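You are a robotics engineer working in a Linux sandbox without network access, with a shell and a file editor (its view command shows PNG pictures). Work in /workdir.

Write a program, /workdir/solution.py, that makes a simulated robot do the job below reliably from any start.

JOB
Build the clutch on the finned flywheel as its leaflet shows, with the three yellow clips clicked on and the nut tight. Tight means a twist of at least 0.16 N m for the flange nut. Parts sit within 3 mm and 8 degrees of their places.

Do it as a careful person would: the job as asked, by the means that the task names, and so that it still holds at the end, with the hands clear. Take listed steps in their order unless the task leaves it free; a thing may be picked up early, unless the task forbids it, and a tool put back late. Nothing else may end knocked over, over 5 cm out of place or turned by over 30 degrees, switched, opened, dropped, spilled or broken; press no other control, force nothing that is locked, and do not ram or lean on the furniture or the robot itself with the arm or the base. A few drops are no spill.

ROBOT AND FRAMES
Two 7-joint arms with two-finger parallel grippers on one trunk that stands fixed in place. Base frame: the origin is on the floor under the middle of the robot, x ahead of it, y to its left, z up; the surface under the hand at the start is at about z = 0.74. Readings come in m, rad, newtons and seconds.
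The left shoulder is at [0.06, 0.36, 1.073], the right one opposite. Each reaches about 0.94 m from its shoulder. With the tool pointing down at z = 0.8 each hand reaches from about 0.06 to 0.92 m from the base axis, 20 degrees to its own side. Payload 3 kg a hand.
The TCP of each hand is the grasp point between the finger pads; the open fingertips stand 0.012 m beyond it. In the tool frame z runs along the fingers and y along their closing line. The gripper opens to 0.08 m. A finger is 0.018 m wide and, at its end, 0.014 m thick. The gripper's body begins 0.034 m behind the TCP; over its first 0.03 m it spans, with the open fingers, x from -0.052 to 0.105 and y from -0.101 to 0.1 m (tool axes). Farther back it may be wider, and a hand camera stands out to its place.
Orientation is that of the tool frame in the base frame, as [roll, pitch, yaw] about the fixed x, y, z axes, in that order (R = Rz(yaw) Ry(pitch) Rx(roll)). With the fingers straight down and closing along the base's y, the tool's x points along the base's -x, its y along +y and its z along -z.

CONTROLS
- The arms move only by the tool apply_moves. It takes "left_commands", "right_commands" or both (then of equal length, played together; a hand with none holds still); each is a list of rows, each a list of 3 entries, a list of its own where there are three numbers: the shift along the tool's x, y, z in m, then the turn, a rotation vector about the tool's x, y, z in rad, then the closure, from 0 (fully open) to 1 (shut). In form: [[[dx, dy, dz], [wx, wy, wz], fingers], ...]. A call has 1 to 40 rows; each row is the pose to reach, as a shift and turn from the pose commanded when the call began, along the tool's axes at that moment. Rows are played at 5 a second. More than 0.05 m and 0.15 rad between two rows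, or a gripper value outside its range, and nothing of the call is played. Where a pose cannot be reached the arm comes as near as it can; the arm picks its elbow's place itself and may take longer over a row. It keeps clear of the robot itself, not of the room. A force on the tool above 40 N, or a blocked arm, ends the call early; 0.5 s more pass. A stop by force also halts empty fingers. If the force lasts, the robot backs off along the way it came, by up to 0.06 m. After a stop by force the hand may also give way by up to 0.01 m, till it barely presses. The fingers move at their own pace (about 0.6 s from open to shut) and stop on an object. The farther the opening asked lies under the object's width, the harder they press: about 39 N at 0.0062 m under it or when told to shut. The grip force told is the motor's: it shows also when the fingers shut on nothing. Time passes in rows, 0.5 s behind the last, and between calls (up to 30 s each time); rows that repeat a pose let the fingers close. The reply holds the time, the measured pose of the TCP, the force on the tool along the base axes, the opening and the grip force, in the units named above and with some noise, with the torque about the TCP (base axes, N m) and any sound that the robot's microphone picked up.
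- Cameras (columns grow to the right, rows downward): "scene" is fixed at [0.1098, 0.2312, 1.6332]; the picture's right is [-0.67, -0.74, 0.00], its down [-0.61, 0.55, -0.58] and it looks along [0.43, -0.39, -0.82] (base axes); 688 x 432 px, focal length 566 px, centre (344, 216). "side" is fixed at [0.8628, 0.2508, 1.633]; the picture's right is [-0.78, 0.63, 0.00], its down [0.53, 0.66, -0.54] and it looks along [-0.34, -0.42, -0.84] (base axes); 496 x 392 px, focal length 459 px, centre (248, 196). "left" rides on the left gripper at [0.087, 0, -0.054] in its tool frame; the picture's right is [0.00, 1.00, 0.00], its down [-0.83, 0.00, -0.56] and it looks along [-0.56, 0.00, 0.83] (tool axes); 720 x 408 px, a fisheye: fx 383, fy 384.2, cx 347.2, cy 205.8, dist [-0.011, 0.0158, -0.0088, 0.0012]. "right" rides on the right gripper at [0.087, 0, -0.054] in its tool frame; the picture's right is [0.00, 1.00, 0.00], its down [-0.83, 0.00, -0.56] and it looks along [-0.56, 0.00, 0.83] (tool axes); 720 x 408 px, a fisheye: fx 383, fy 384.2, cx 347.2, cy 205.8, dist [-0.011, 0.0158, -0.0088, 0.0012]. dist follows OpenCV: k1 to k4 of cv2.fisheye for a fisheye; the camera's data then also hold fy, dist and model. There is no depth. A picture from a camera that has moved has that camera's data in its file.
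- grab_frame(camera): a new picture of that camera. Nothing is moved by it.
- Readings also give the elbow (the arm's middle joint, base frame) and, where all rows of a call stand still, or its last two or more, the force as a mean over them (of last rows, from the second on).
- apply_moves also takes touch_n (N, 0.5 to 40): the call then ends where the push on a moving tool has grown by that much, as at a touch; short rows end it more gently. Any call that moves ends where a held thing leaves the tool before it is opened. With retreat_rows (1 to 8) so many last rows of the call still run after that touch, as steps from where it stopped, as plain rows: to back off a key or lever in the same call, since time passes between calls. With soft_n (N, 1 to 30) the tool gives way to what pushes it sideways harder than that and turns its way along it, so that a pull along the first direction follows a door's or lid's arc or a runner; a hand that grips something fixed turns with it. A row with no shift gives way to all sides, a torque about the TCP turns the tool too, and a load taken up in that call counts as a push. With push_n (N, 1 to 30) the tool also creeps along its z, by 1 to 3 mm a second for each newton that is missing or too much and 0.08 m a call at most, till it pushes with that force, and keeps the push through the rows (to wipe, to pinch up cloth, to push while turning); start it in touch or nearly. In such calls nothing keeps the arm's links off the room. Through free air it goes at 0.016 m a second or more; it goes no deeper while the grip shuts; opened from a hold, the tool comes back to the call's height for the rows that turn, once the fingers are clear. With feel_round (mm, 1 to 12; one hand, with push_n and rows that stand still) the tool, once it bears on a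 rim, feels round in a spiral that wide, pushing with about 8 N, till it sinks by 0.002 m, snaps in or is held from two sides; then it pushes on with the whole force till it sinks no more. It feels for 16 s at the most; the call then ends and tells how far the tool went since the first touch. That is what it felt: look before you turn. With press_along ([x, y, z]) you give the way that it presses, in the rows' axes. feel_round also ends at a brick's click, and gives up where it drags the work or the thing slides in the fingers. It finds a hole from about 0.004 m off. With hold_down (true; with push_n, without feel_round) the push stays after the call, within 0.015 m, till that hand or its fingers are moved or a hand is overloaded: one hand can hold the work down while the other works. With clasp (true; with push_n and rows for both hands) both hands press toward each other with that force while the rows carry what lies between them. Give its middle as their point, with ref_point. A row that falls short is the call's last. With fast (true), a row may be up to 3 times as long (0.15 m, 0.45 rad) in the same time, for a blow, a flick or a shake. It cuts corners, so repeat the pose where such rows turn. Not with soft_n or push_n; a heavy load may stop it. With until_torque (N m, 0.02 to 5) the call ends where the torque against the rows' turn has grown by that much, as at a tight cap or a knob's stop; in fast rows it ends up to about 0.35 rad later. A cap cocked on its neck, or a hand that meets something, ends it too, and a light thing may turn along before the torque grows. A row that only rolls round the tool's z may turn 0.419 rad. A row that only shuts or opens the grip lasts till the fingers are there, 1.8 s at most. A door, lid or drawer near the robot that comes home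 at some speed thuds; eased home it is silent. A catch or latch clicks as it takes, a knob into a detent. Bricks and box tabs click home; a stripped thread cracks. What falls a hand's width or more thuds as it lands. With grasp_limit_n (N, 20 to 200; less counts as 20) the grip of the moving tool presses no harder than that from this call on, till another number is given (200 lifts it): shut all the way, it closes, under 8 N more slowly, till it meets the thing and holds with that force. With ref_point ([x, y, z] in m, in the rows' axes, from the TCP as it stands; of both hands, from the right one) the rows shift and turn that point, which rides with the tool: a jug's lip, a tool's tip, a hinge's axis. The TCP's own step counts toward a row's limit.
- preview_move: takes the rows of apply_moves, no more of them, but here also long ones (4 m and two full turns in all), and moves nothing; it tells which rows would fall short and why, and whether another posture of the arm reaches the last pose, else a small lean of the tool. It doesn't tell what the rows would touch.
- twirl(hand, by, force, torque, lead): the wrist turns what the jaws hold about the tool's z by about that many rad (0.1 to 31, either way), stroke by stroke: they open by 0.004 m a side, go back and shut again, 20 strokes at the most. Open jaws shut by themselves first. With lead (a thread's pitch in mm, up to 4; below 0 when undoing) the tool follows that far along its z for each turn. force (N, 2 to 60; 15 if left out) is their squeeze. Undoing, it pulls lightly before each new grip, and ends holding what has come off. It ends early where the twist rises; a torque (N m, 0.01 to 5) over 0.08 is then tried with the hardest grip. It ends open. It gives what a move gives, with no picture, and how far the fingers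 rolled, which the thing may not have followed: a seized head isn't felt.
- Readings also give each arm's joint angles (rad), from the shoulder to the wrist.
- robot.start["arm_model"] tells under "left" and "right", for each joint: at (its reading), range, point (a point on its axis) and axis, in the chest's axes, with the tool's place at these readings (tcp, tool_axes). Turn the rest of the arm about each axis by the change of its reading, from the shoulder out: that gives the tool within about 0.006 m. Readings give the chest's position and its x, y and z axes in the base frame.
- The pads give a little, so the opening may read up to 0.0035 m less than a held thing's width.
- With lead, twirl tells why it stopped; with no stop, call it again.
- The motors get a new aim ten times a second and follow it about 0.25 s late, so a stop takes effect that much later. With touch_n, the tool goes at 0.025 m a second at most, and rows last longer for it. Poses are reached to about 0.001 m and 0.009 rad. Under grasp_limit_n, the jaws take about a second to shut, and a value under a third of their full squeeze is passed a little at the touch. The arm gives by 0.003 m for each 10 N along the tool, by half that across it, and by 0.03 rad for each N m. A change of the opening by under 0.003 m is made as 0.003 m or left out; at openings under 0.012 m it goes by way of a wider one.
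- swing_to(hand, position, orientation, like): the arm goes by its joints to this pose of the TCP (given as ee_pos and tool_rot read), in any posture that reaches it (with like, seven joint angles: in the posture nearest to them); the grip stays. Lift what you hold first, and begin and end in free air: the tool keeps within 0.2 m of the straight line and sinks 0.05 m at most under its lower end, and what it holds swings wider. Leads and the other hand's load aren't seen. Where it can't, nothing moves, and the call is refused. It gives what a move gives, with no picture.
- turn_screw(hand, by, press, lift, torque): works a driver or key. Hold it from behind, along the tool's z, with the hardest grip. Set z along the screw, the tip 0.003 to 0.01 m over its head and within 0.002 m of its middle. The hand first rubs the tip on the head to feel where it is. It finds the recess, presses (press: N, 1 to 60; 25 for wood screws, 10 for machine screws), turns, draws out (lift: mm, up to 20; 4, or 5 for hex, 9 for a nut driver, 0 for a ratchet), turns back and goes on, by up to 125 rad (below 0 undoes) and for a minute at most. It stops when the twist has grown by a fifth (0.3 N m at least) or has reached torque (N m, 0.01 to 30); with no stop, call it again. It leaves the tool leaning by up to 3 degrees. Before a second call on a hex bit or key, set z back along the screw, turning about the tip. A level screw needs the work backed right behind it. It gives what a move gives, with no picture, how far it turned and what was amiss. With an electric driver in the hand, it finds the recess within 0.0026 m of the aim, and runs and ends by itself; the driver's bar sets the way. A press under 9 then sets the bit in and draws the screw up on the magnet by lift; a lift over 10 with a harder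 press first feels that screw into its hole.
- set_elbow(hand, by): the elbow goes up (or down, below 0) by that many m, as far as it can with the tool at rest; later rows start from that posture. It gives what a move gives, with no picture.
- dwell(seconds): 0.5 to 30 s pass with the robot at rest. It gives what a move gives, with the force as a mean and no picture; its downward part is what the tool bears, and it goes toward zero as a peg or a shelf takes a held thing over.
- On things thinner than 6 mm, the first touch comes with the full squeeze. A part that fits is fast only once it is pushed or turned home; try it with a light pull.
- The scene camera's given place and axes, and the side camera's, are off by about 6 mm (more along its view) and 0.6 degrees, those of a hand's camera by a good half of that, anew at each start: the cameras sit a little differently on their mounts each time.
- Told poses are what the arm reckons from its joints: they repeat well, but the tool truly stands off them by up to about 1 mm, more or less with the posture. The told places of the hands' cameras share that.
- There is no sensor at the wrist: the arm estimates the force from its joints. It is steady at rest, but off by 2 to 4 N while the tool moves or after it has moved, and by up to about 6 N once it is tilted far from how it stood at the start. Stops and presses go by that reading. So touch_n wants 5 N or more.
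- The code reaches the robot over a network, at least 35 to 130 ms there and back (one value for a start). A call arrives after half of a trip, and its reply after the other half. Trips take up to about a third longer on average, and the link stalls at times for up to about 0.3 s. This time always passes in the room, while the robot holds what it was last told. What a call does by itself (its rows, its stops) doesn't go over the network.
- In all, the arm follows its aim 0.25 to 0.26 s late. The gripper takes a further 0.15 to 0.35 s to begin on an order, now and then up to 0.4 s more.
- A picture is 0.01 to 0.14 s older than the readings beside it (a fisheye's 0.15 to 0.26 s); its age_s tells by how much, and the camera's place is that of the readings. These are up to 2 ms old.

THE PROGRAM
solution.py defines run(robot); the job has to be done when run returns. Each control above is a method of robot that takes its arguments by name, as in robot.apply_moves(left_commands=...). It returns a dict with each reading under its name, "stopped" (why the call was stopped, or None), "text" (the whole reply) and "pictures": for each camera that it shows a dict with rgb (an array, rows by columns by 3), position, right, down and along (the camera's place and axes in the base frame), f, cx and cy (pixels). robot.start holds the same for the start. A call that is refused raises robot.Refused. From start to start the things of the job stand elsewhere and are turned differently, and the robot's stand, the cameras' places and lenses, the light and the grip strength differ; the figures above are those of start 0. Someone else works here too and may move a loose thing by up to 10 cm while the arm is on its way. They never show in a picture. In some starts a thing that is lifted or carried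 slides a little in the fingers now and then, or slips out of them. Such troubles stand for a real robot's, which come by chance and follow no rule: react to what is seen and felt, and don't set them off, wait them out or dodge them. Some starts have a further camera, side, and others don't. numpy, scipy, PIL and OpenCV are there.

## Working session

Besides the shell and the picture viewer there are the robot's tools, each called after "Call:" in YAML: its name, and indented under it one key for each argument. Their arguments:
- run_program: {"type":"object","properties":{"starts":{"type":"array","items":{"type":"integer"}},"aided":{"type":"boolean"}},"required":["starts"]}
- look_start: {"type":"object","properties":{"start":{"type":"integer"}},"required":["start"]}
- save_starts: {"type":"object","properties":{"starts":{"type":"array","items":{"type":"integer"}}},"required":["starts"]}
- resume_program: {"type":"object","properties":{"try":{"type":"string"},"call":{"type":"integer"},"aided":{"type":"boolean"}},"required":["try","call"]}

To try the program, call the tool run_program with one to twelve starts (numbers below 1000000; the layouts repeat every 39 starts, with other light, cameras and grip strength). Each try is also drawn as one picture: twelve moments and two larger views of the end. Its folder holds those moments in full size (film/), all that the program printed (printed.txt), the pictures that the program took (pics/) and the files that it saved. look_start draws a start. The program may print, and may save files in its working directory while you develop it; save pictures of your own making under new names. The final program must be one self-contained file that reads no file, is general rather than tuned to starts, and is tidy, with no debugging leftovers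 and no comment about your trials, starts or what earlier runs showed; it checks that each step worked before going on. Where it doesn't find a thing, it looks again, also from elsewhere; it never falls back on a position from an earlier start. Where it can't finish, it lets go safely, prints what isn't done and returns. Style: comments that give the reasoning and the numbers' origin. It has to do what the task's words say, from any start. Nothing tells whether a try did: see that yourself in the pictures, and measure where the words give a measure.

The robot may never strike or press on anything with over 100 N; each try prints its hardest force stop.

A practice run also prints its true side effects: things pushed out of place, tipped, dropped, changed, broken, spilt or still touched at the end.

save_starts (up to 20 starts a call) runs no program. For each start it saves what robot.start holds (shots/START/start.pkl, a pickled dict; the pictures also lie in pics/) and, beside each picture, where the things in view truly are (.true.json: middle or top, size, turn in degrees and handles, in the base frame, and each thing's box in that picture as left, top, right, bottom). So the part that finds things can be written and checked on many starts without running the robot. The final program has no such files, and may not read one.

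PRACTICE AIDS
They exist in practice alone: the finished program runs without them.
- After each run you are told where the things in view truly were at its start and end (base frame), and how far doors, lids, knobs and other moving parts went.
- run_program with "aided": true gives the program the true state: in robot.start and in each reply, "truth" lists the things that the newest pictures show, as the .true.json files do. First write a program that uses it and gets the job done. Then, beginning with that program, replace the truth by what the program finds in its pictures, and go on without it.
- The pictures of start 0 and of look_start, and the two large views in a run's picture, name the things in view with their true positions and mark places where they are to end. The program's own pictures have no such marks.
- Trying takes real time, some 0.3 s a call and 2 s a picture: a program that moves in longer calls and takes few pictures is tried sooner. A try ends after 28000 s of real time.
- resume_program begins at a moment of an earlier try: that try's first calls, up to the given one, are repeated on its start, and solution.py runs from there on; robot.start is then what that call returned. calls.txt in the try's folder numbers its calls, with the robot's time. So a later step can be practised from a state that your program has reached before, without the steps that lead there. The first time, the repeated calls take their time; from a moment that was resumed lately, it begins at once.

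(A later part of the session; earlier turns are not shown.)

Call:
run_program:
  starts: [182,183,184,185,186,187,188,189]

```text
start 182: the program ran to its end; ended at 2693 s after 1951 calls; force stops 0; side effects: none; picture: runs/066_start182/film.png
truly, at the start (base frame, m): finned flywheel middle [0.739, -0.159, 0.776], turned 7.0 degrees; copper shim middle [0.595, 0.086, 0.756], turned -90.0 degrees; clutch shoe middle [0.613, 0.137, 0.746], turned -88.0 degrees; copper shim middle [0.595, 0.04, 0.756], turned -90.0 degrees; clutch shoe middle [0.71, 0.186, 0.746], turned 117.0 degrees; copper shim middle [0.595, -0.006, 0.756], turned -90.0 degrees; clutch shoe middle [0.481, -0.131, 0.746], turned 133.0 degrees; bronze bush middle [0.658, 0.021, 0.756], turned -163.0 degrees; clutch drum middle [0.701, -0.312, 0.76], turned 92.0 degrees; pivot clip middle [0.629, -0.175, 0.744], turned 42.0 degrees; pivot clip middle [0.627, -0.354, 0.744], turned 79.0 degrees; pivot clip middle [0.641, -0.041, 0.744], turned -21.0 degrees; flange nut middle [0.682, -0.402, 0.747], turned -135.0 degrees; valve cap middle [0.595, 0.281, 0.751], turned -90.0 degrees; valve cap middle [0.595, 0.353, 0.751], turned -90.0 degrees; inlet strainer middle [0.68, 0.32, 0.766], turned -90.0 degrees
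truly, at the end (base frame, m): 
Putting it back, as the shoe has slid in the fingers.
INJECT shoe flywheel [ 716. -201.]
Setback 1: the shoe has left the fingers.
Setback 2: a shoe was not to be seen on the table.
Setback 3: a shoe was not to be seen on the table.
Setback 4: a shoe was not to be seen on the table.
Setback 5: the jaws closed to 0.0 mm on the shoe.
INJECT shoe flywheel [ 765. -148.]
Setback 6: the shoe has left the fingers.
Setback 7: a shoe was not to be seen on the table.
Setback 8: a shoe was not to be seen on the table.
Setback 9: a shoe was not to be seen on the table.
Setback 10: a shoe was not to be seen on the table.
Setback 11: a shoe was not to be seen on the table.
Setback 12: a shoe was not to be seen on the table.
Given up, as a shoe was not to be seen on the table. Not done: 1 x shoe, 3 x clip, 1 x bush, 1 x drum, 1 x nut.

start 183: the program ran to its end; ended at 707 s after 545 calls; force stops 0; side effects: none; picture: runs/066_start183/film.png
truly, at the start (base frame, m): finned flywheel middle [0.667, -0.178, 0.776], turned 82.0 degrees; copper shim middle [0.695, 0.036, 0.756], turned -90.0 degrees; clutch shoe middle [0.644, -0.346, 0.746], turned 64.0 degrees; copper shim middle [0.695, -0.01, 0.756], turned -90.0 degrees; clutch shoe middle [0.552, -0.059, 0.746], turned -173.0 degrees; copper shim middle [0.695, -0.056, 0.756], turned -90.0 degrees; clutch shoe middle [0.798, 0.057, 0.746], turned -19.0 degrees; bronze bush middle [0.863, -0.142, 0.756], turned 33.0 degrees; clutch drum middle [0.755, -0.422, 0.76], turned 56.0 degrees; pivot clip middle [0.84, -0.189, 0.744], turned -115.0 degrees; pivot clip middle [0.545, -0.246, 0.744], turned -87.0 degrees; pivot clip middle [0.781, -0.203, 0.744], turned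 -128.0 degrees; flange nut middle [0.629, -0.411, 0.747], turned 179.0 degrees; valve cap middle [0.695, 0.231, 0.751], turned -90.0 degrees; valve cap middle [0.695, 0.303, 0.751], turned -90.0 degrees; inlet strainer middle [0.78, 0.27, 0.766], turned -90.0 degrees
truly, at the end (base frame, m): finned flywheel middle [0.666, -0.178, 0.776], turned 82.0 degrees; clutch shoe middle [0.667, -0.156, 0.768], turned 52.0 degrees; copper shim middle [0.676, -0.202, 0.761], turned -135.0 degrees; clutch shoe middle [0.646, -0.19, 0.768], turned 171.0 degrees; copper shim middle [0.641, -0.175, 0.761], turned -96.0 degrees; clutch shoe middle [0.686, -0.19, 0.768], turned -68.0 degrees; bronze bush middle [0.863, -0.142, 0.756], turned 33.0 degrees; clutch drum middle [0.755, -0.422, 0.76], turned 56.0 degrees; pivot clip middle [0.691, -0.012, 0.759], turned -146.0 degrees; pivot clip middle [0.676, -0.202, 0.778], turned -37.0 degrees; pivot clip middle [0.641, -0.175, 0.778], turned -168.0 degrees; flange nut middle [0.629, -0.411, 0.747], turned 179.0 degrees; clutch leaflet middle [1.004, -0.135, 0.873], turned -90.0 degrees; valve cap middle [0.695, 0.231, 0.751], turned -90.0 degrees; valve cap middle [0.695, 0.375, 0.751], turned -90.0 degrees; valve cap middle [0.695, 0.303, 0.751], turned -90.0 degrees
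INJECT shim flywheel [ 684. -220.]
Setback 1: the shim has left the fingers.
Setback 2: the shoe is not where it was.
INJECT clip rack [696. -11.]
Setback 3: the clip has left the fingers.
g
    if before: log(name, before(*a, **k))
                         ~~~~~~^^^^^^^^^
  File "solution.py", line 2464, in <lambda>
    _wrap(Handler, 'examine', lambda j, p, g: _g(g, p))
                                              ~~^^^^^^
  File "solution.py", line 2457, in <lambda>
    _g = lambda g, part: '%s %s %s yaw %.2f lean %.2f feel %d' % (part.shape.name, ps(part.pose), g.hand.side, g.stance(part)[1], g.lean, g.hold.feel)
                                                                                                  ^^^^^^
AttributeError: 'NoneType' object has no attribute 'hand'

start 184: the program ran to its end; ended at 2214 s after 1583 calls; force stops 0; side effects: none; picture: runs/066_start184/film.png
truly, at the start (base frame, m): finned flywheel middle [0.638, -0.116, 0.776], turned 56.0 degrees; copper shim middle [0.645, 0.086, 0.756], turned -90.0 degrees; clutch shoe middle [0.776, -0.131, 0.746], turned -175.0 degrees; copper shim middle [0.645, 0.04, 0.756], turned -90.0 degrees; clutch shoe middle [0.797, 0.043, 0.746], turned 16.0 degrees; copper shim middle [0.645, -0.006, 0.756], turned -90.0 degrees; clutch shoe middle [0.784, -0.241, 0.746], turned -170.0 degrees; bronze bush middle [0.549, -0.379, 0.756], turned -171.0 degrees; clutch drum middle [0.774, -0.362, 0.76], turned -144.0 degrees; pivot clip middle [0.585, -0.331, 0.744], turned -74.0 degrees; pivot clip middle [0.716, -0.009, 0.744], turned -115.0 degrees; pivot clip middle [0.486, -0.306, 0.744], turned -173.0 degrees; flange nut middle [0.823, -0.046, 0.747], turned -3.0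 degrees; valve cap middle [0.645, 0.281, 0.751], turned -90.0 degrees; valve cap middle [0.645, 0.353, 0.751], turned -90.0 degrees; inlet strainer middle [0.73, 0.32, 0.766], turned -90.0 degrees
truly, at the end (base frame, m): finned flywheel middle [0.566, -0.068, 0.776], turned 42.0 degrees; clutch shoe middle [0.573, -0.09, 0.768], turned -109.0 degrees; clutch shoe middle [0.58, -0.051, 0.768], turned 13.0 degrees; copper shim middle [0.549, -0.049, 0.761], turned -121.0 degrees; clutch shoe middle [0.543, -0.064, 0.768], turned 132.0 degrees; bronze bush middle [0.566, -0.068, 0.786], turned 177.0 degrees; clutch drum middle [0.566, -0.068, 0.782], turned -139.0 degrees; pivot clip middle [0.548, -0.049, 0.778], turned 85.0 degrees; flange nut middle [0.566, -0.068, 0.809], turned 134.0 degrees; valve cap middle [0.645, 0.353, 0.751], turned -90.0 degrees; valve cap middle [0.645, 0.425, 0.751], turned -90.0 degrees; valve cap middle [0.645, 0.281, 0.751], turned -90.0 degrees
Setback 1: the flywheel is not where it was.
Putting it back, as the shim has slid in the fingers.
Putting it back, as the shim has slid in the fingers.
INJECT shoe flywheel [520. -79.]
Setback 2: the shoe has left the fingers.
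Setback 3: the shoe would not go on.
Setback 4: a shoe was not to be seen on the table.
Setback 5: the shoe has left the fingers.
Setback 6: the shoe has left the fingers.
INJECT shoe clip [ 588. -351.]
Setback 7: the shoe has left the fingers.
INJECT clip rack [629.  75.]
Setback 8: the clip has left the fingers.
The clutch is built.

start 185: the program ran to its end; ended at 1453 s after 1109 calls; force stops 0; side effects: none; picture: runs/066_start185/film.png
truly, at the start (base frame, m): finned flywheel middle [0.651, -0.15, 0.776], turned 165.0 degrees; copper shim middle [0.589, 0.086, 0.756], turned -92.0 degrees; clutch shoe middle [0.76, -0.105, 0.746], turned 161.0 degrees; copper shim middle [0.592, 0.052, 0.751], turned -94.0 degrees; clutch shoe middle [0.732, -0.017, 0.746], turned -91.0 degrees; copper shim middle [0.595, -0.006, 0.756], turned -90.0 degrees; clutch shoe middle [0.465, -0.066, 0.746], turned -16.0 degrees; bronze bush middle [0.406, -0.32, 0.756], turned 40.0 degrees; clutch drum middle [0.757, -0.404, 0.76], turned 158.0 degrees; pivot clip middle [0.583, -0.444, 0.744], turned -106.0 degrees; pivot clip middle [0.525, -0.331, 0.744], turned 143.0 degrees; pivot clip middle [0.688, -0.285, 0.744], turned 52.0 degrees; flange nut middle [0.666, 0.05, 0.747], turned -58.0 degrees; valve cap middle [0.595, 0.281, 0.751], turned -90.0 degrees; inlet strainer middle [0.68, 0.32, 0.766], turned -90.0 degrees; valve cap middle [0.595, 0.353, 0.751], turned -90.0 degrees
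truly, at the end (base frame, m): finned flywheel middle [0.661, -0.148, 0.776], turned 138.0 degrees; clutch shoe middle [0.642, -0.135, 0.768], turned 108.0 degrees; clutch shoe middle [0.66, -0.17, 0.768], turned -131.0 degrees; clutch shoe middle [0.682, -0.138, 0.768], turned -12.0 degrees; bronze bush middle [0.661, -0.148, 0.786], turned 16.0 degrees; clutch drum middle [0.662, -0.148, 0.782], turned 139.0 degrees; pivot clip middle [0.686, -0.153, 0.778], turned 139.0 degrees; pivot clip middle [0.653, -0.124, 0.778], turned -13.0 degrees; flange nut middle [0.661, -0.148, 0.809], turned -67.0 degrees; valve cap middle [0.595, 0.353, 0.751], turned -90.0 degrees; valve cap middle [0.595, 0.425, 0.751], turned -90.0 degrees; valve cap middle [0.595, 0.281, 0.751], turned -90.0 degrees; inlet strainer middle [0.68, 0.32, 0.766], turned -90.0 degrees; sealing ring middle [0.68, 0.415, 0.757], turned -90.0 degrees
INJECT shim flywheel [ 709. -136.]
Setback 1: the shim has left the fingers.
INJECT shoe flywheel [ 678. -114.]
Setback 2: the shoe has left the fingers.
Setback 3: a shoe was not to be seen on the table.
Setback 4: the clip is not where it was.
Setback 5: the nut has left the fingers.
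The clutch is built.

start 186: the program ran to its end; ended at 864 s after 672 calls; force stops 1, the hardest at 40 N; side effects: none; picture: runs/066_start186/film.png
truly, at the start (base frame, m): finned flywheel middle [0.681, -0.137, 0.776], turned 102.0 degrees; copper shim middle [0.595, 0.086, 0.756], turned -90.0 degrees; clutch shoe middle [0.675, 0.044, 0.746], turned -85.0 degrees; copper shim middle [0.595, 0.04, 0.756], turned -90.0 degrees; clutch shoe middle [0.645, 0.181, 0.746], turned -31.0 degrees; copper shim middle [0.595, -0.006, 0.756], turned -90.0 degrees; clutch shoe middle [0.583, -0.1, 0.746], turned -90.0 degrees; bronze bush middle [0.604, -0.265, 0.756], turned -148.0 degrees; clutch drum middle [0.541, -0.377, 0.76], turned 147.0 degrees; pivot clip middle [0.592, -0.208, 0.744], turned 85.0 degrees; pivot clip middle [0.565, -0.048, 0.744], turned -20.0 degrees; pivot clip middle [0.526, -0.14, 0.744], turned -80.0 degrees; flange nut middle [0.706, -0.276, 0.747], turned -88.0 degrees; valve cap middle [0.595, 0.281, 0.751], turned -90.0 degrees; inlet strainer middle [0.68, 0.32, 0.766], turned -90.0 degrees; air chamber middle [0.76, 0.32, 0.777], turned -90.0 degrees
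truly, at the end (base frame, m): finned flywheel middle [0.682, -0.138, 0.776], turned 102.0 degrees; copper shim middle [0.69, -0.113, 0.761], turned -163.0 degrees; clutch shoe middle [0.675, -0.116, 0.768], turned 72.0 degrees; copper shim middle [0.699, -0.157, 0.761], turned 154.0 degrees; clutch shoe middle [0.667, -0.155, 0.768], turned -168.0 degrees; copper shim middle [0.657, -0.143, 0.761], turned -146.0 degrees; clutch shoe middle [0.704, -0.142, 0.768], turned -47.0 degrees; bronze bush middle [0.604, -0.265, 0.756], turned -148.0 degrees; clutch drum middle [0.541, -0.377, 0.76], turned 147.0 degrees; pivot clip middle [0.657, -0.143, 0.778], turned 35.0 degrees; pivot clip middle [0.599, 0.062, 0.75], turned -19.0 degrees; pivot clip middle [0.699, -0.157, 0.778], turned -83.0 degrees; flange nut middle [0.706, -0.276, 0.747], turned -88.0 degrees; clutch leaflet middle [0.914, -0.137, 0.873], turned -91.0 degrees; valve cap middle [0.595, 0.353, 0.751], turned -90.0 degrees; valve cap middle [0.595, 0.425, 0.751], turned -90.0 degrees
Putting it back, as the shim has slid in the fingers.
INJECT shim rack [594. -10.]
Setback 1: the shim has left the fingers.
Putting it back, as the shim has slid in the fingers.
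Setback 2: the shim has left the fingers.
Setback 3: the shoe has left the fingers.
INJECT clip rack [599.  62.]
Setback 4: the clip has left the fingers.
g
    if before: log(name, before(*a, **k))
                         ~~~~~~^^^^^^^^^
  File "solution.py", line 2464, in <lambda>
    _wrap(Handler, 'examine', lambda j, p, g: _g(g, p))
                                              ~~^^^^^^
  File "solution.py", line 2457, in <lambda>
    _g = lambda g, part: '%s %s %s yaw %.2f lean %.2f feel %d' % (part.shape.name, ps(part.pose), g.hand.side, g.stance(part)[1], g.lean, g.hold.feel)
                                                                                                  ^^^^^^
AttributeError: 'NoneType' object has no attribute 'hand'

start 187: the program ran to its end; ended at 1774 s after 1346 calls; force stops 0; side effects: none; picture: runs/066_start187/film.png
truly, at the start (base frame, m): finned flywheel middle [0.535, -0.126, 0.776], turned 69.0 degrees; copper shim middle [0.595, 0.086, 0.756], turned -90.0 degrees; clutch shoe middle [0.777, -0.258, 0.746], turned 50.0 degrees; copper shim middle [0.595, 0.04, 0.756], turned -90.0 degrees; clutch shoe middle [0.463, 0.035, 0.746], turned 154.0 degrees; copper shim middle [0.595, -0.006, 0.756], turned -90.0 degrees; clutch shoe middle [0.728, 0.037, 0.746], turned 91.0 degrees; bronze bush middle [0.65, -0.076, 0.756], turned -108.0 degrees; clutch drum middle [0.502, -0.367, 0.76], turned 161.0 degrees; pivot clip middle [0.663, -0.396, 0.744], turned -174.0 degrees; pivot clip middle [0.68, -0.346, 0.744], turned -30.0 degrees; pivot clip middle [0.591, -0.318, 0.744], turned 100.0 degrees; flange nut middle [0.646, -0.143, 0.747], turned -6.0 degrees; valve cap middle [0.595, 0.281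, 0.751], turned -90.0 degrees; inlet strainer middle [0.68, 0.32, 0.766], turned -90.0 degrees; air chamber middle [0.76, 0.32, 0.777], turned -90.0 degrees
truly, at the end (base frame, m): finned flywheel middle [0.535, -0.122, 0.776], turned 43.0 degrees; copper shim middle [0.561, -0.115, 0.761], turned -79.0 degrees; clutch shoe middle [0.55, -0.103, 0.768], turned 12.0 degrees; copper shim middle [0.528, -0.146, 0.761], turned -40.0 degrees; clutch shoe middle [0.513, -0.118, 0.768], turned 132.0 degrees; copper shim middle [0.518, -0.103, 0.761], turned -137.0 degrees; clutch shoe middle [0.543, -0.142, 0.768], turned -105.0 degrees; bronze bush middle [0.535, -0.121, 0.786], turned -164.0 degrees; clutch drum middle [0.535, -0.121, 0.782], turned 104.0 degrees; pivot clip middle [0.56, -0.116, 0.778], turned -152.0 degrees; pivot clip middle [0.528, -0.146, 0.778], turned -92.0 degrees; pivot clip middle [0.518, -0.103, 0.778], turned 66.0 degrees; flange nut middle [0.535, -0.122, 0.809], turned -119.0 degrees; valve cap middle [0.595, 0.353, 0.751], turned -90.0 degrees; valve cap middle [0.595, 0.425, 0.751], turned -90.0 degrees; valve cap middle [0.595, 0.281, 0.751], turned -90.0 degrees
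Setback 1: the shim has left the fingers.
INJECT clip flywheel [ 544. -181.]
Setback 2: the clip has left the fingers.
Setback 3: the bush has left the fingers.
INJECT drum nut [ 662. -152.]
Setback 4: the drum has left the fingers.
Setback 5: a nut was not to be seen on the table.
INJECT nut flywheel [ 577. -133.]
Setback 6: the nut has left the fingers.
The clutch is built.

start 188: the program ran to its end; ended at 2219 s after 1470 calls; force stops 0; side effects: none; picture: runs/066_start188/film.png
truly, at the start (base frame, m): finned flywheel middle [0.661, -0.128, 0.776], turned -45.0 degrees; copper shim middle [0.595, 0.086, 0.756], turned -90.0 degrees; clutch shoe middle [0.718, 0.067, 0.746], turned -46.0 degrees; copper shim middle [0.595, 0.04, 0.756], turned -90.0 degrees; clutch shoe middle [0.687, 0.202, 0.746], turned -74.0 degrees; copper shim middle [0.595, -0.006, 0.756], turned -90.0 degrees; clutch shoe middle [0.528, -0.03, 0.746], turned 170.0 degrees; bronze bush middle [0.766, -0.258, 0.756], turned -170.0 degrees; clutch drum middle [0.6, -0.378, 0.76], turned -120.0 degrees; pivot clip middle [0.734, -0.001, 0.744], turned -113.0 degrees; pivot clip middle [0.778, -0.216, 0.744], turned 158.0 degrees; pivot clip middle [0.662, -0.28, 0.744], turned 16.0 degrees; flange nut middle [0.79, -0.395, 0.747], turned 63.0 degrees; air chamber middle [0.76, 0.32, 0.777], turned -90.0 degrees; valve cap middle [0.595, 0.281, 0.751], turned -90.0 degrees; inlet strainer middle [0.68, 0.32, 0.766], turned -90.0 degrees
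truly, at the end (base frame, m): finned flywheel middle [0.658, -0.127, 0.776], turned -44.0 degrees; copper shim middle [0.675, -0.108, 0.761], turned -64.0 degrees; clutch shoe middle [0.66, -0.104, 0.768], turned 44.0 degrees; copper shim middle [0.664, -0.151, 0.761], turned 15.0 degrees; clutch shoe middle [0.687, 0.202, 0.746], turned -74.0 degrees; copper shim middle [0.633, -0.12, 0.761], turned -103.0 degrees; clutch shoe middle [0.603, 0.106, 0.755], turned 175.0 degrees; bronze bush middle [0.766, -0.258, 0.756], turned -170.0 degrees; clutch drum middle [0.6, -0.378, 0.76], turned -120.0 degrees; pivot clip middle [0.734, -0.001, 0.744], turned -113.0 degrees; pivot clip middle [0.778, -0.216, 0.744], turned 158.0 degrees; pivot clip middle [0.662, -0.28, 0.744], turned 16.0 degrees; flange nut middle [0.79, -0.395, 0.747], turned 63.0 degrees; valve cap middle [0.595, 0.353, 0.751], turned -90.0 degrees; valve cap middle [0.595, 0.425, 0.751], turned -90.0 degrees; valve cap middle [0.595, 0.281, 0.751], turned -90.0 degrees
INJECT shoe rack [600.  97.]
Setback 1: the shoe has left the fingers.
Setback 2: the shoe is not where it was.
Setback 3: the shoe is not where it was.
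Setback 4: a shoe was not to be seen on the table.
Setback 5: the shoe is not where it was.
Setback 6: the shoe is not where it was.
Setback 7: a shoe was not to be seen on the table.
Setback 8: the shoe is not where it was.
Setback 9: a shoe was not to be seen on the table.
Setback 10: the shoe is not where it was.
Setback 11: a shoe was not to be seen on the table.
Setback 12: the shoe is not where it was.
Given up, as the shoe is not where it was. Not done: 2 x shoe, 3 x clip, 1 x bush, 1 x drum, 1 x nut.

start 189: the program ran to its end; ended at 2127 s after 1628 calls; force stops 1, the hardest at 40 N; side effects: none; picture: runs/066_start189/film.png
truly, at the start (base frame, m): finned flywheel middle [0.446, -0.098, 0.776], turned 86.0 degrees; copper shim middle [0.595, 0.086, 0.756], turned -90.0 degrees; clutch shoe middle [0.555, -0.33, 0.746], turned 44.0 degrees; copper shim middle [0.595, 0.04, 0.756], turned -90.0 degrees; clutch shoe middle [0.662, 0.009, 0.746], turned 157.0 degrees; copper shim middle [0.595, -0.006, 0.756], turned -90.0 degrees; clutch shoe middle [0.525, 0.141, 0.746], turned -100.0 degrees; bronze bush middle [0.772, -0.29, 0.756], turned 15.0 degrees; clutch drum middle [0.67, -0.282, 0.76], turned 46.0 degrees; pivot clip middle [0.716, -0.406, 0.744], turned -79.0 degrees; pivot clip middle [0.542, -0.096, 0.744], turned -66.0 degrees; pivot clip middle [0.673, -0.15, 0.744], turned 47.0 degrees; flange nut middle [0.766, -0.007, 0.747], turned 96.0 degrees; valve cap middle [0.595, 0.281, 0.751], turned -90.0 degrees; inlet strainer middle [0.68, 0.32, 0.766], turned -90.0 degrees; air chamber middle [0.76, 0.32, 0.777], turned -90.0 degrees
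truly, at the end (base frame, m): finned flywheel middle [0.452, -0.098, 0.776], turned 66.0 degrees; clutch shoe middle [0.458, -0.077, 0.768], turned 38.0 degrees; clutch shoe middle [0.43, -0.103, 0.768], turned 156.0 degrees; clutch shoe middle [0.467, -0.115, 0.768], turned -84.0 degrees; bronze bush middle [0.452, -0.098, 0.786], turned 28.0 degrees; clutch drum middle [0.453, -0.098, 0.782], turned 5.0 degrees; pivot clip middle [0.473, -0.084, 0.778], turned -30.0 degrees; pivot clip middle [0.454, -0.124, 0.778], turned -151.0 degrees; pivot clip middle [0.429, -0.088, 0.778], turned -22.0 degrees; flange nut middle [0.452, -0.098, 0.809], turned -106.0 degrees; valve cap middle [0.595, 0.353, 0.751], turned -90.0 degrees; valve cap middle [0.595, 0.425, 0.751], turned -90.0 degrees; valve cap middle [0.595, 0.281, 0.751], turned -90.0 degrees; inlet strainer middle [0.68, 0.32, 0.766], turned -90.0 degrees; sealing ring middle [0.68, 0.415, 0.757], turned -90.0 degrees
INJECT shim rack [588.  76.]
Setback 1: the shim has left the fingers.
INJECT shoe flywheel [ 409. -122.]
Setback 2: the shoe has left the fingers.
Setback 3: a shoe was not to be seen on the table.
Setback 4: the shoe is not where it was.
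Setback 5: the left hand did not get where it was sent.
Setback 6: the left hand did not get where it was sent.
Setback 7: the left hand did not get where it was sent.
INJECT shoe flywheel [ 384. -141.]
Setback 8: the shoe has left the fingers.
The clutch is built.
```

```bash
cd /workdir && ls && wc -l src/*.py && cat dev/trace.py && cat dev/inject.py && cat dev/build.sh
```

```text
__pycache__
dev
pics
runs
shots
solution.py
src
start0
tmp
   109 src/10_base.py
   222 src/20_shapes.py
   317 src/30_vision.py
   246 src/40_hand.py
   293 src/50_bench.py
   321 src/60_plan.py
   891 src/70_job.py
  2399 total


# ---- development tracing ----
import re, json, functools, time, traceback, builtins
np.set_printoptions(suppress=True, linewidth=250)
_LOG = open('log.txt', 'w', buffering=1); _VIEWS = open('views.jsonl', 'w', buffering=1)
_S = dict(depth=0, n=0, pic=0, t=0, truth=[], known={}, job=None)
def log(*a): builtins.print('%4d %5.0f' % (_S['n'], _S['t']), ' ' * _S['depth'], *a, file=_LOG)
def print(*a): builtins.print(*a); log('PRINT', *a)
def mm(v): return np.round(np.array(v) * 1000, 1)
def ps(p): return '%s y%.1f t%.2f' % (mm(p.pos - [0, 0, 0.74]), np.degrees(p.yaw), p.tilt)
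_KNOWN = ('hardest press', 't:', 'left_', 'right_', 'chest', 'left joints', 'right joints', 'stops so far', 'truth')
class _Robot:
    def __init__(s, r): s.r = r; s.start = r.start; s.Refused = r.Refused
    def __getattr__(s, k):
        def call(**kw):
            rep = getattr(s.r, k)(**kw); _S['n'] += 1; _S['t'] = rep.get('t', _S['t'])
            if k == 'grab_frame':
                _S['pic'] += 1; _S['truth'] = rep.get('truth', [])
                for t in _S['truth']:
                    old = _S['known'].setdefault(t['name'], [])
                    if not any(np.linalg.norm(np.array(o) - t['centre']) < 0.004 for o in old):
                        old.append(t['centre'])
                        if _S['pic'] > 12 and t['centre'][2] < 0.775 + 0.03 * ('flywheel' in t['name']): log('   truth new', t['name'], t['centre'], t['yaw'], t['tilt'])
            elif k != 'dwell':
                side = 'left' if 'left_commands' in kw or kw.get('hand') == 'left' else 'right'
                opts = {a: b for a, b in kw.items() if 'commands' not in a} if k != 'swing_to' else 'swing'
                extra = [l[:110] for l in rep['text'].split('\n') if not l.startswith(_KNOWN)]
                hp = [l for l in rep['text'].split('\n') if l.startswith('hardest press')]
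                if hp and max(map(float, re.findall(r'[0-9]+\.?[0-9]*', hp[0])), default=0) > 30: extra += [hp[0][:110]]
                log('.', side[0], mm(np.array(rep[side + '_ee_pos']) - [0, 0, 0.74]), 'o%.1f g%.0f' % (1000 * rep[side + '_opening'], rep[side + '_grasp_force']), 'F', rep[side + '_contact_force'], 'Tz', rep[side + '_torque'][2], 'e%d' % (1000 * rep[side + '_elbow'][1]), opts or '', extra or '')
            return rep
        return call
def _wrap(cls, name, before=None, after=None):
    f = getattr(cls, name)
    @functools.wraps(f)
    def g(*a, **k):
        if before: log(name, before(*a, **k))
        _S['depth'] += 1
        try: r = f(*a, **k)
        finally: _S['depth'] -= 1
        if after: log(name + ' ->', after(r, *a, **k))
        return r
    setattr(cls, name, g)
_match = match
def match(views, shape, pose, behind=None):
    _S['m'] = m = _match(views, shape, pose, behind); return m
def _tr(shape, p):
    c = [t for t in _S['truth'] if shape.name in t['name']]
    if not c: return ''
    mid = p(shape.middle + [0, 0, shape.height / 2]); t = min(c, key=lambda t: np.linalg.norm(t['centre'] - mid))
    return 'TRUTH-est %s tilt %s' % (mm(t['centre'] - mid).round(0), t['tilt'])
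def _look(r, h):
    j = _S['job']; b = j.bench; P = lambda p: (p.pos.tolist(), p.axes.tolist())
    _VIEWS.write(json.dumps(dict(pic=_S['pic'], call=_S['n'], side=h.side, opening=h.opening, pose=P(h.pose), mount=P(h.mount), told=P(h.told_mount), wood=h.wood and (h.wood.real, h.wood.imag), level=b.level,
        fw=b.flywheel and P(b.flywheel.pose), seated=[(s.name, P(p)) for s, p in b.seated], pending=b.pending and (b.pending[0].name, P(b.pending[1])), loose=[(p.shape.name, P(p.pose)) for p in b.loose], rack=b.rack and P(b.rack.pose), load=h.load and (h.load.part.shape.name, P(h.load.held)), truth=_S['truth'])) + '\n')
    return 'pic %d yaw %.2f lean %.2f' % (_S['pic'], h.yaw, h.lean)
_g = lambda g, part: '%s %s %s yaw %.2f lean %.2f feel %d' % (part.shape.name, ps(part.pose), g.hand.side, g.stance(part)[1], g.lean, g.hold.feel)
_wrap(Hand, 'look', None, _look)
_wrap(Handler, 'survey', lambda j, **k: k, lambda r, j, **k: 'fw %s; ' % ps(j.bench.flywheel.pose) + '; '.join('%s %s' % (p.shape.name, mm(p.middle[:2]).round()) for p in j.bench.loose))
_wrap(Bench, 'map_out', None, lambda r, b, v: np.savez('map.npz', fixtures=b.fixtures, bare=b.bare))
_wrap(Handler, 'look_at_shims', None, lambda r, j: ps(j.bench.rack.pose))
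_wrap(Bench, 'find_rest', None, lambda r, b, v, s: '%s m%.2f %s' % (ps(r), match(v, SHIM, r), _tr(SHIM, r)))
_wrap(Handler, 'locate', None, lambda r, j, v, p, *a: '%s %s %s m%.2f %s' % (r, p.shape.name, ps(p.pose), _S['m'], _tr(p.shape, p.pose)))
_wrap(Handler, 'examine', lambda j, p, g: _g(g, p))
_wrap(Handler, 'take', lambda j, p, g: _g(g, p))
_wrap(Handler, 'put_down', lambda j, h, *a: h.load.part.shape.name)
_ml = Handler.measure_load
def _measure_load(j, h, v):
    import copy; w = copy.copy(v); w.clear = v.clear.copy(); l = h.load; sh = l.part.shape; old = l.held
    try: _ml(j, h, v)
    finally: log('load', sh.name, mm(l.held(sh.middle)), 'shift', mm(l.held(sh.middle) - old(sh.middle)), 'tilt %.2f m%.2f' % ((v.tool @ l.held).tilt, _match([w], sh, v.tool @ l.held)), _tr(sh, v.tool @ l.held))
Handler.measure_load = _measure_load
_wrap(Job, 'prepare', lambda j: '', lambda r, j: '%s fw %s m%.2f mount %s' % (j.worker.side, ps(j.bench.flywheel.pose), _S['m'], mm(j.worker.mount.pos - j.worker.told_mount.pos)))
_wrap(Handler, 'study', lambda j, pl, sh, *a: '%s %s' % ([s.name for s in sh], mm(pl[:2])), lambda p, *a: p and '%s %s ax %s %s' % (p.shape.name, ps(p.pose), p.pose.axes[:, 2].round(2), _tr(p.shape, p.pose)))
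_faw = find_any_way
def find_any_way(views, shape, spot):
    r = _faw(views, shape, spot); log('  any_way', shape.name, mm(spot[:2]), ps(r[0].pose), 'merit %.2f m%.2f' % (r[1], _match(views, shape, r[0].pose))); _S['m'] = r[1]; return r
_wrap(Handler, 'route', None, lambda r, *a: (len(r[0]), r[1]))
_wrap(Handler, 'carry', None, lambda r, *a: r)
_wrap(Handler, 'find_fallen', lambda j: 'spots %s' % ([mm(x[:2]).round().tolist() for x in j.bench.spots]))
_wrap(Job, 'tip_flywheel', lambda j: '')
_wrap(Job, 'clear_stud', lambda j: '')
_rf = refit
def refit(view, shape, pose, doubt, way):
    r = _rf(view, shape, pose, doubt, way); log('  refit', shape.name, mm((r(shape.middle) - pose(shape.middle)) @ view.tool.axes), 'm%.2f' % _match([view], shape, r)); return r
_wrap(Job, 'push_home', lambda j, s, f: s.name)
_wrap(Job, 'fetch', lambda j, p, *a: p.shape.name)
_wrap(Job, 'mount', lambda j, s: '======== ' + s.name)
_wrap(Job, 'measure_flywheel', None, lambda r, j, *a: '%s m%.2f' % (ps(j.bench.flywheel.pose), _S['m']))
_wrap(Job, 'line_up', lambda j, s: '', lambda r, j, s: 'goal %s off %s' % (mm(r - [0, 0, 0.74]), mm(j.worker.pos - r)))
_wrap(Job, 'lower', None, lambda r, *a, **k: mm(r))
_wrap(Job, 'find_on_seat', None, lambda r, j, sh, seat, *a: '%s %s m%.2f %s' % (sh.name, r and '%s y%.1f t%.2f' % (mm(r.pos - seat.pos), np.degrees(r.yaw - seat.yaw), r.tilt), _S['m'], r and _tr(sh, j.bench.flywheel.pose @ r)))
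_wrap(Handler, 'locate_by_drum', None, lambda r, j, v: r and ps(j.bench.flywheel.pose))
_wrap(Job, 'pull_tight', lambda j, i: i, lambda r, *a: r)
_wrap(Job, 'make_sure', lambda j, s, seat: s.name)
_init = Job.__init__
def _jinit(j, robot): _init(j, robot); _S['job'] = j
Job.__init__ = _jinit
_run = run
def run(robot):
    try: _run(_Robot(robot))
    except Exception: log(traceback.format_exc()); builtins.print(traceback.format_exc()[-600:])

# ---- practice only: drop parts in awkward places ----
PATIENCE = 12
_I = dict(rng=None, left=3, plan=None)
def _rng(j):
    if _I['rng'] is None:
        _I['rng'] = np.random.default_rng(int(abs(j.bench.flywheel.middle[:2].sum()) * 1e7))
        _I['plan'] = set(_I['rng'].choice(12, 3, replace=False, p=np.array([1,1,1,1.3,1.3,1.3,1.3,1.3,1.3,2,2,2])/16.8).tolist())
    return _I['rng']
def _drop(j, hand, what):
    print('INJECT', hand.load.part.shape.name, what, mm(hand.pos[:2]).round())
    _I['plan'].discard(len(j.bench.seated)); hand.set_jaws(hand.opening + 12 * MM); hand.move(hand.pos + 0.03 * UP); hand.set_jaws(0.0); j.check_load(hand)
_carry = Handler.carry
def _icarry(j, hand, pos, yaw, lean=0.0):
    r = _rng(j); b = j.bench; part = hand.load.part; sh = part.shape
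    if part is not b.flywheel and len(b.seated) in _I['plan'] and not hand.lean and r.random() < 0.55:
        for _ in range(20):
            others = [p for p in b.loose if p is not part and not b.racked(p)]
            if r.random() < 0.6 or not others: what = 'rack'; at = b.rack.pose(np.append(r.uniform(-1, 1, 2) * (0.06 + 0.6 * sh.radius, 0.013 + 0.6 * sh.radius), 0))
            else: o = others[r.integers(len(others))]; what = o.shape.name; at = o.middle + heading(r.uniform(0, TURN)) * (o.shape.radius + 0.6 * sh.radius) * np.sqrt(r.random())
            at[2] = b.level + 0.03; y = np.clip(hand.yaw, *hand.yaw_range(at))
            if hand.stretch(at, y) < REACH - 0.02 and hand.room(b.fixtures, tool_pose(at, y), WIDE) > 0.02 and _carry(j, hand, at, y): _drop(j, hand, what)
    return _carry(j, hand, pos, yaw, lean)
Handler.carry = _icarry
_go = Handler.go
def _igo(j, hand, pos, yaw=None, lean=None, **o):
    if hand.load and j.bench.pending and o.get('pace') == 0.012 and yaw is not None and len(j.bench.seated) in _I['plan']:
        _go(j, hand, hand.pos + _rng(j).uniform(0.2, 0.95) * (pos - hand.pos), yaw, lean, **o); _drop(j, hand, 'flywheel')
    return _go(j, hand, pos, yaw, lean, **o)
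Handler.go = _igo
#!/bin/bash
# build.sh extra.py ... : core + extras -> solution.py
cd /workdir; cat src/[1-8]*.py "$@" > solution.py; python3 -m py_compile solution.py
```

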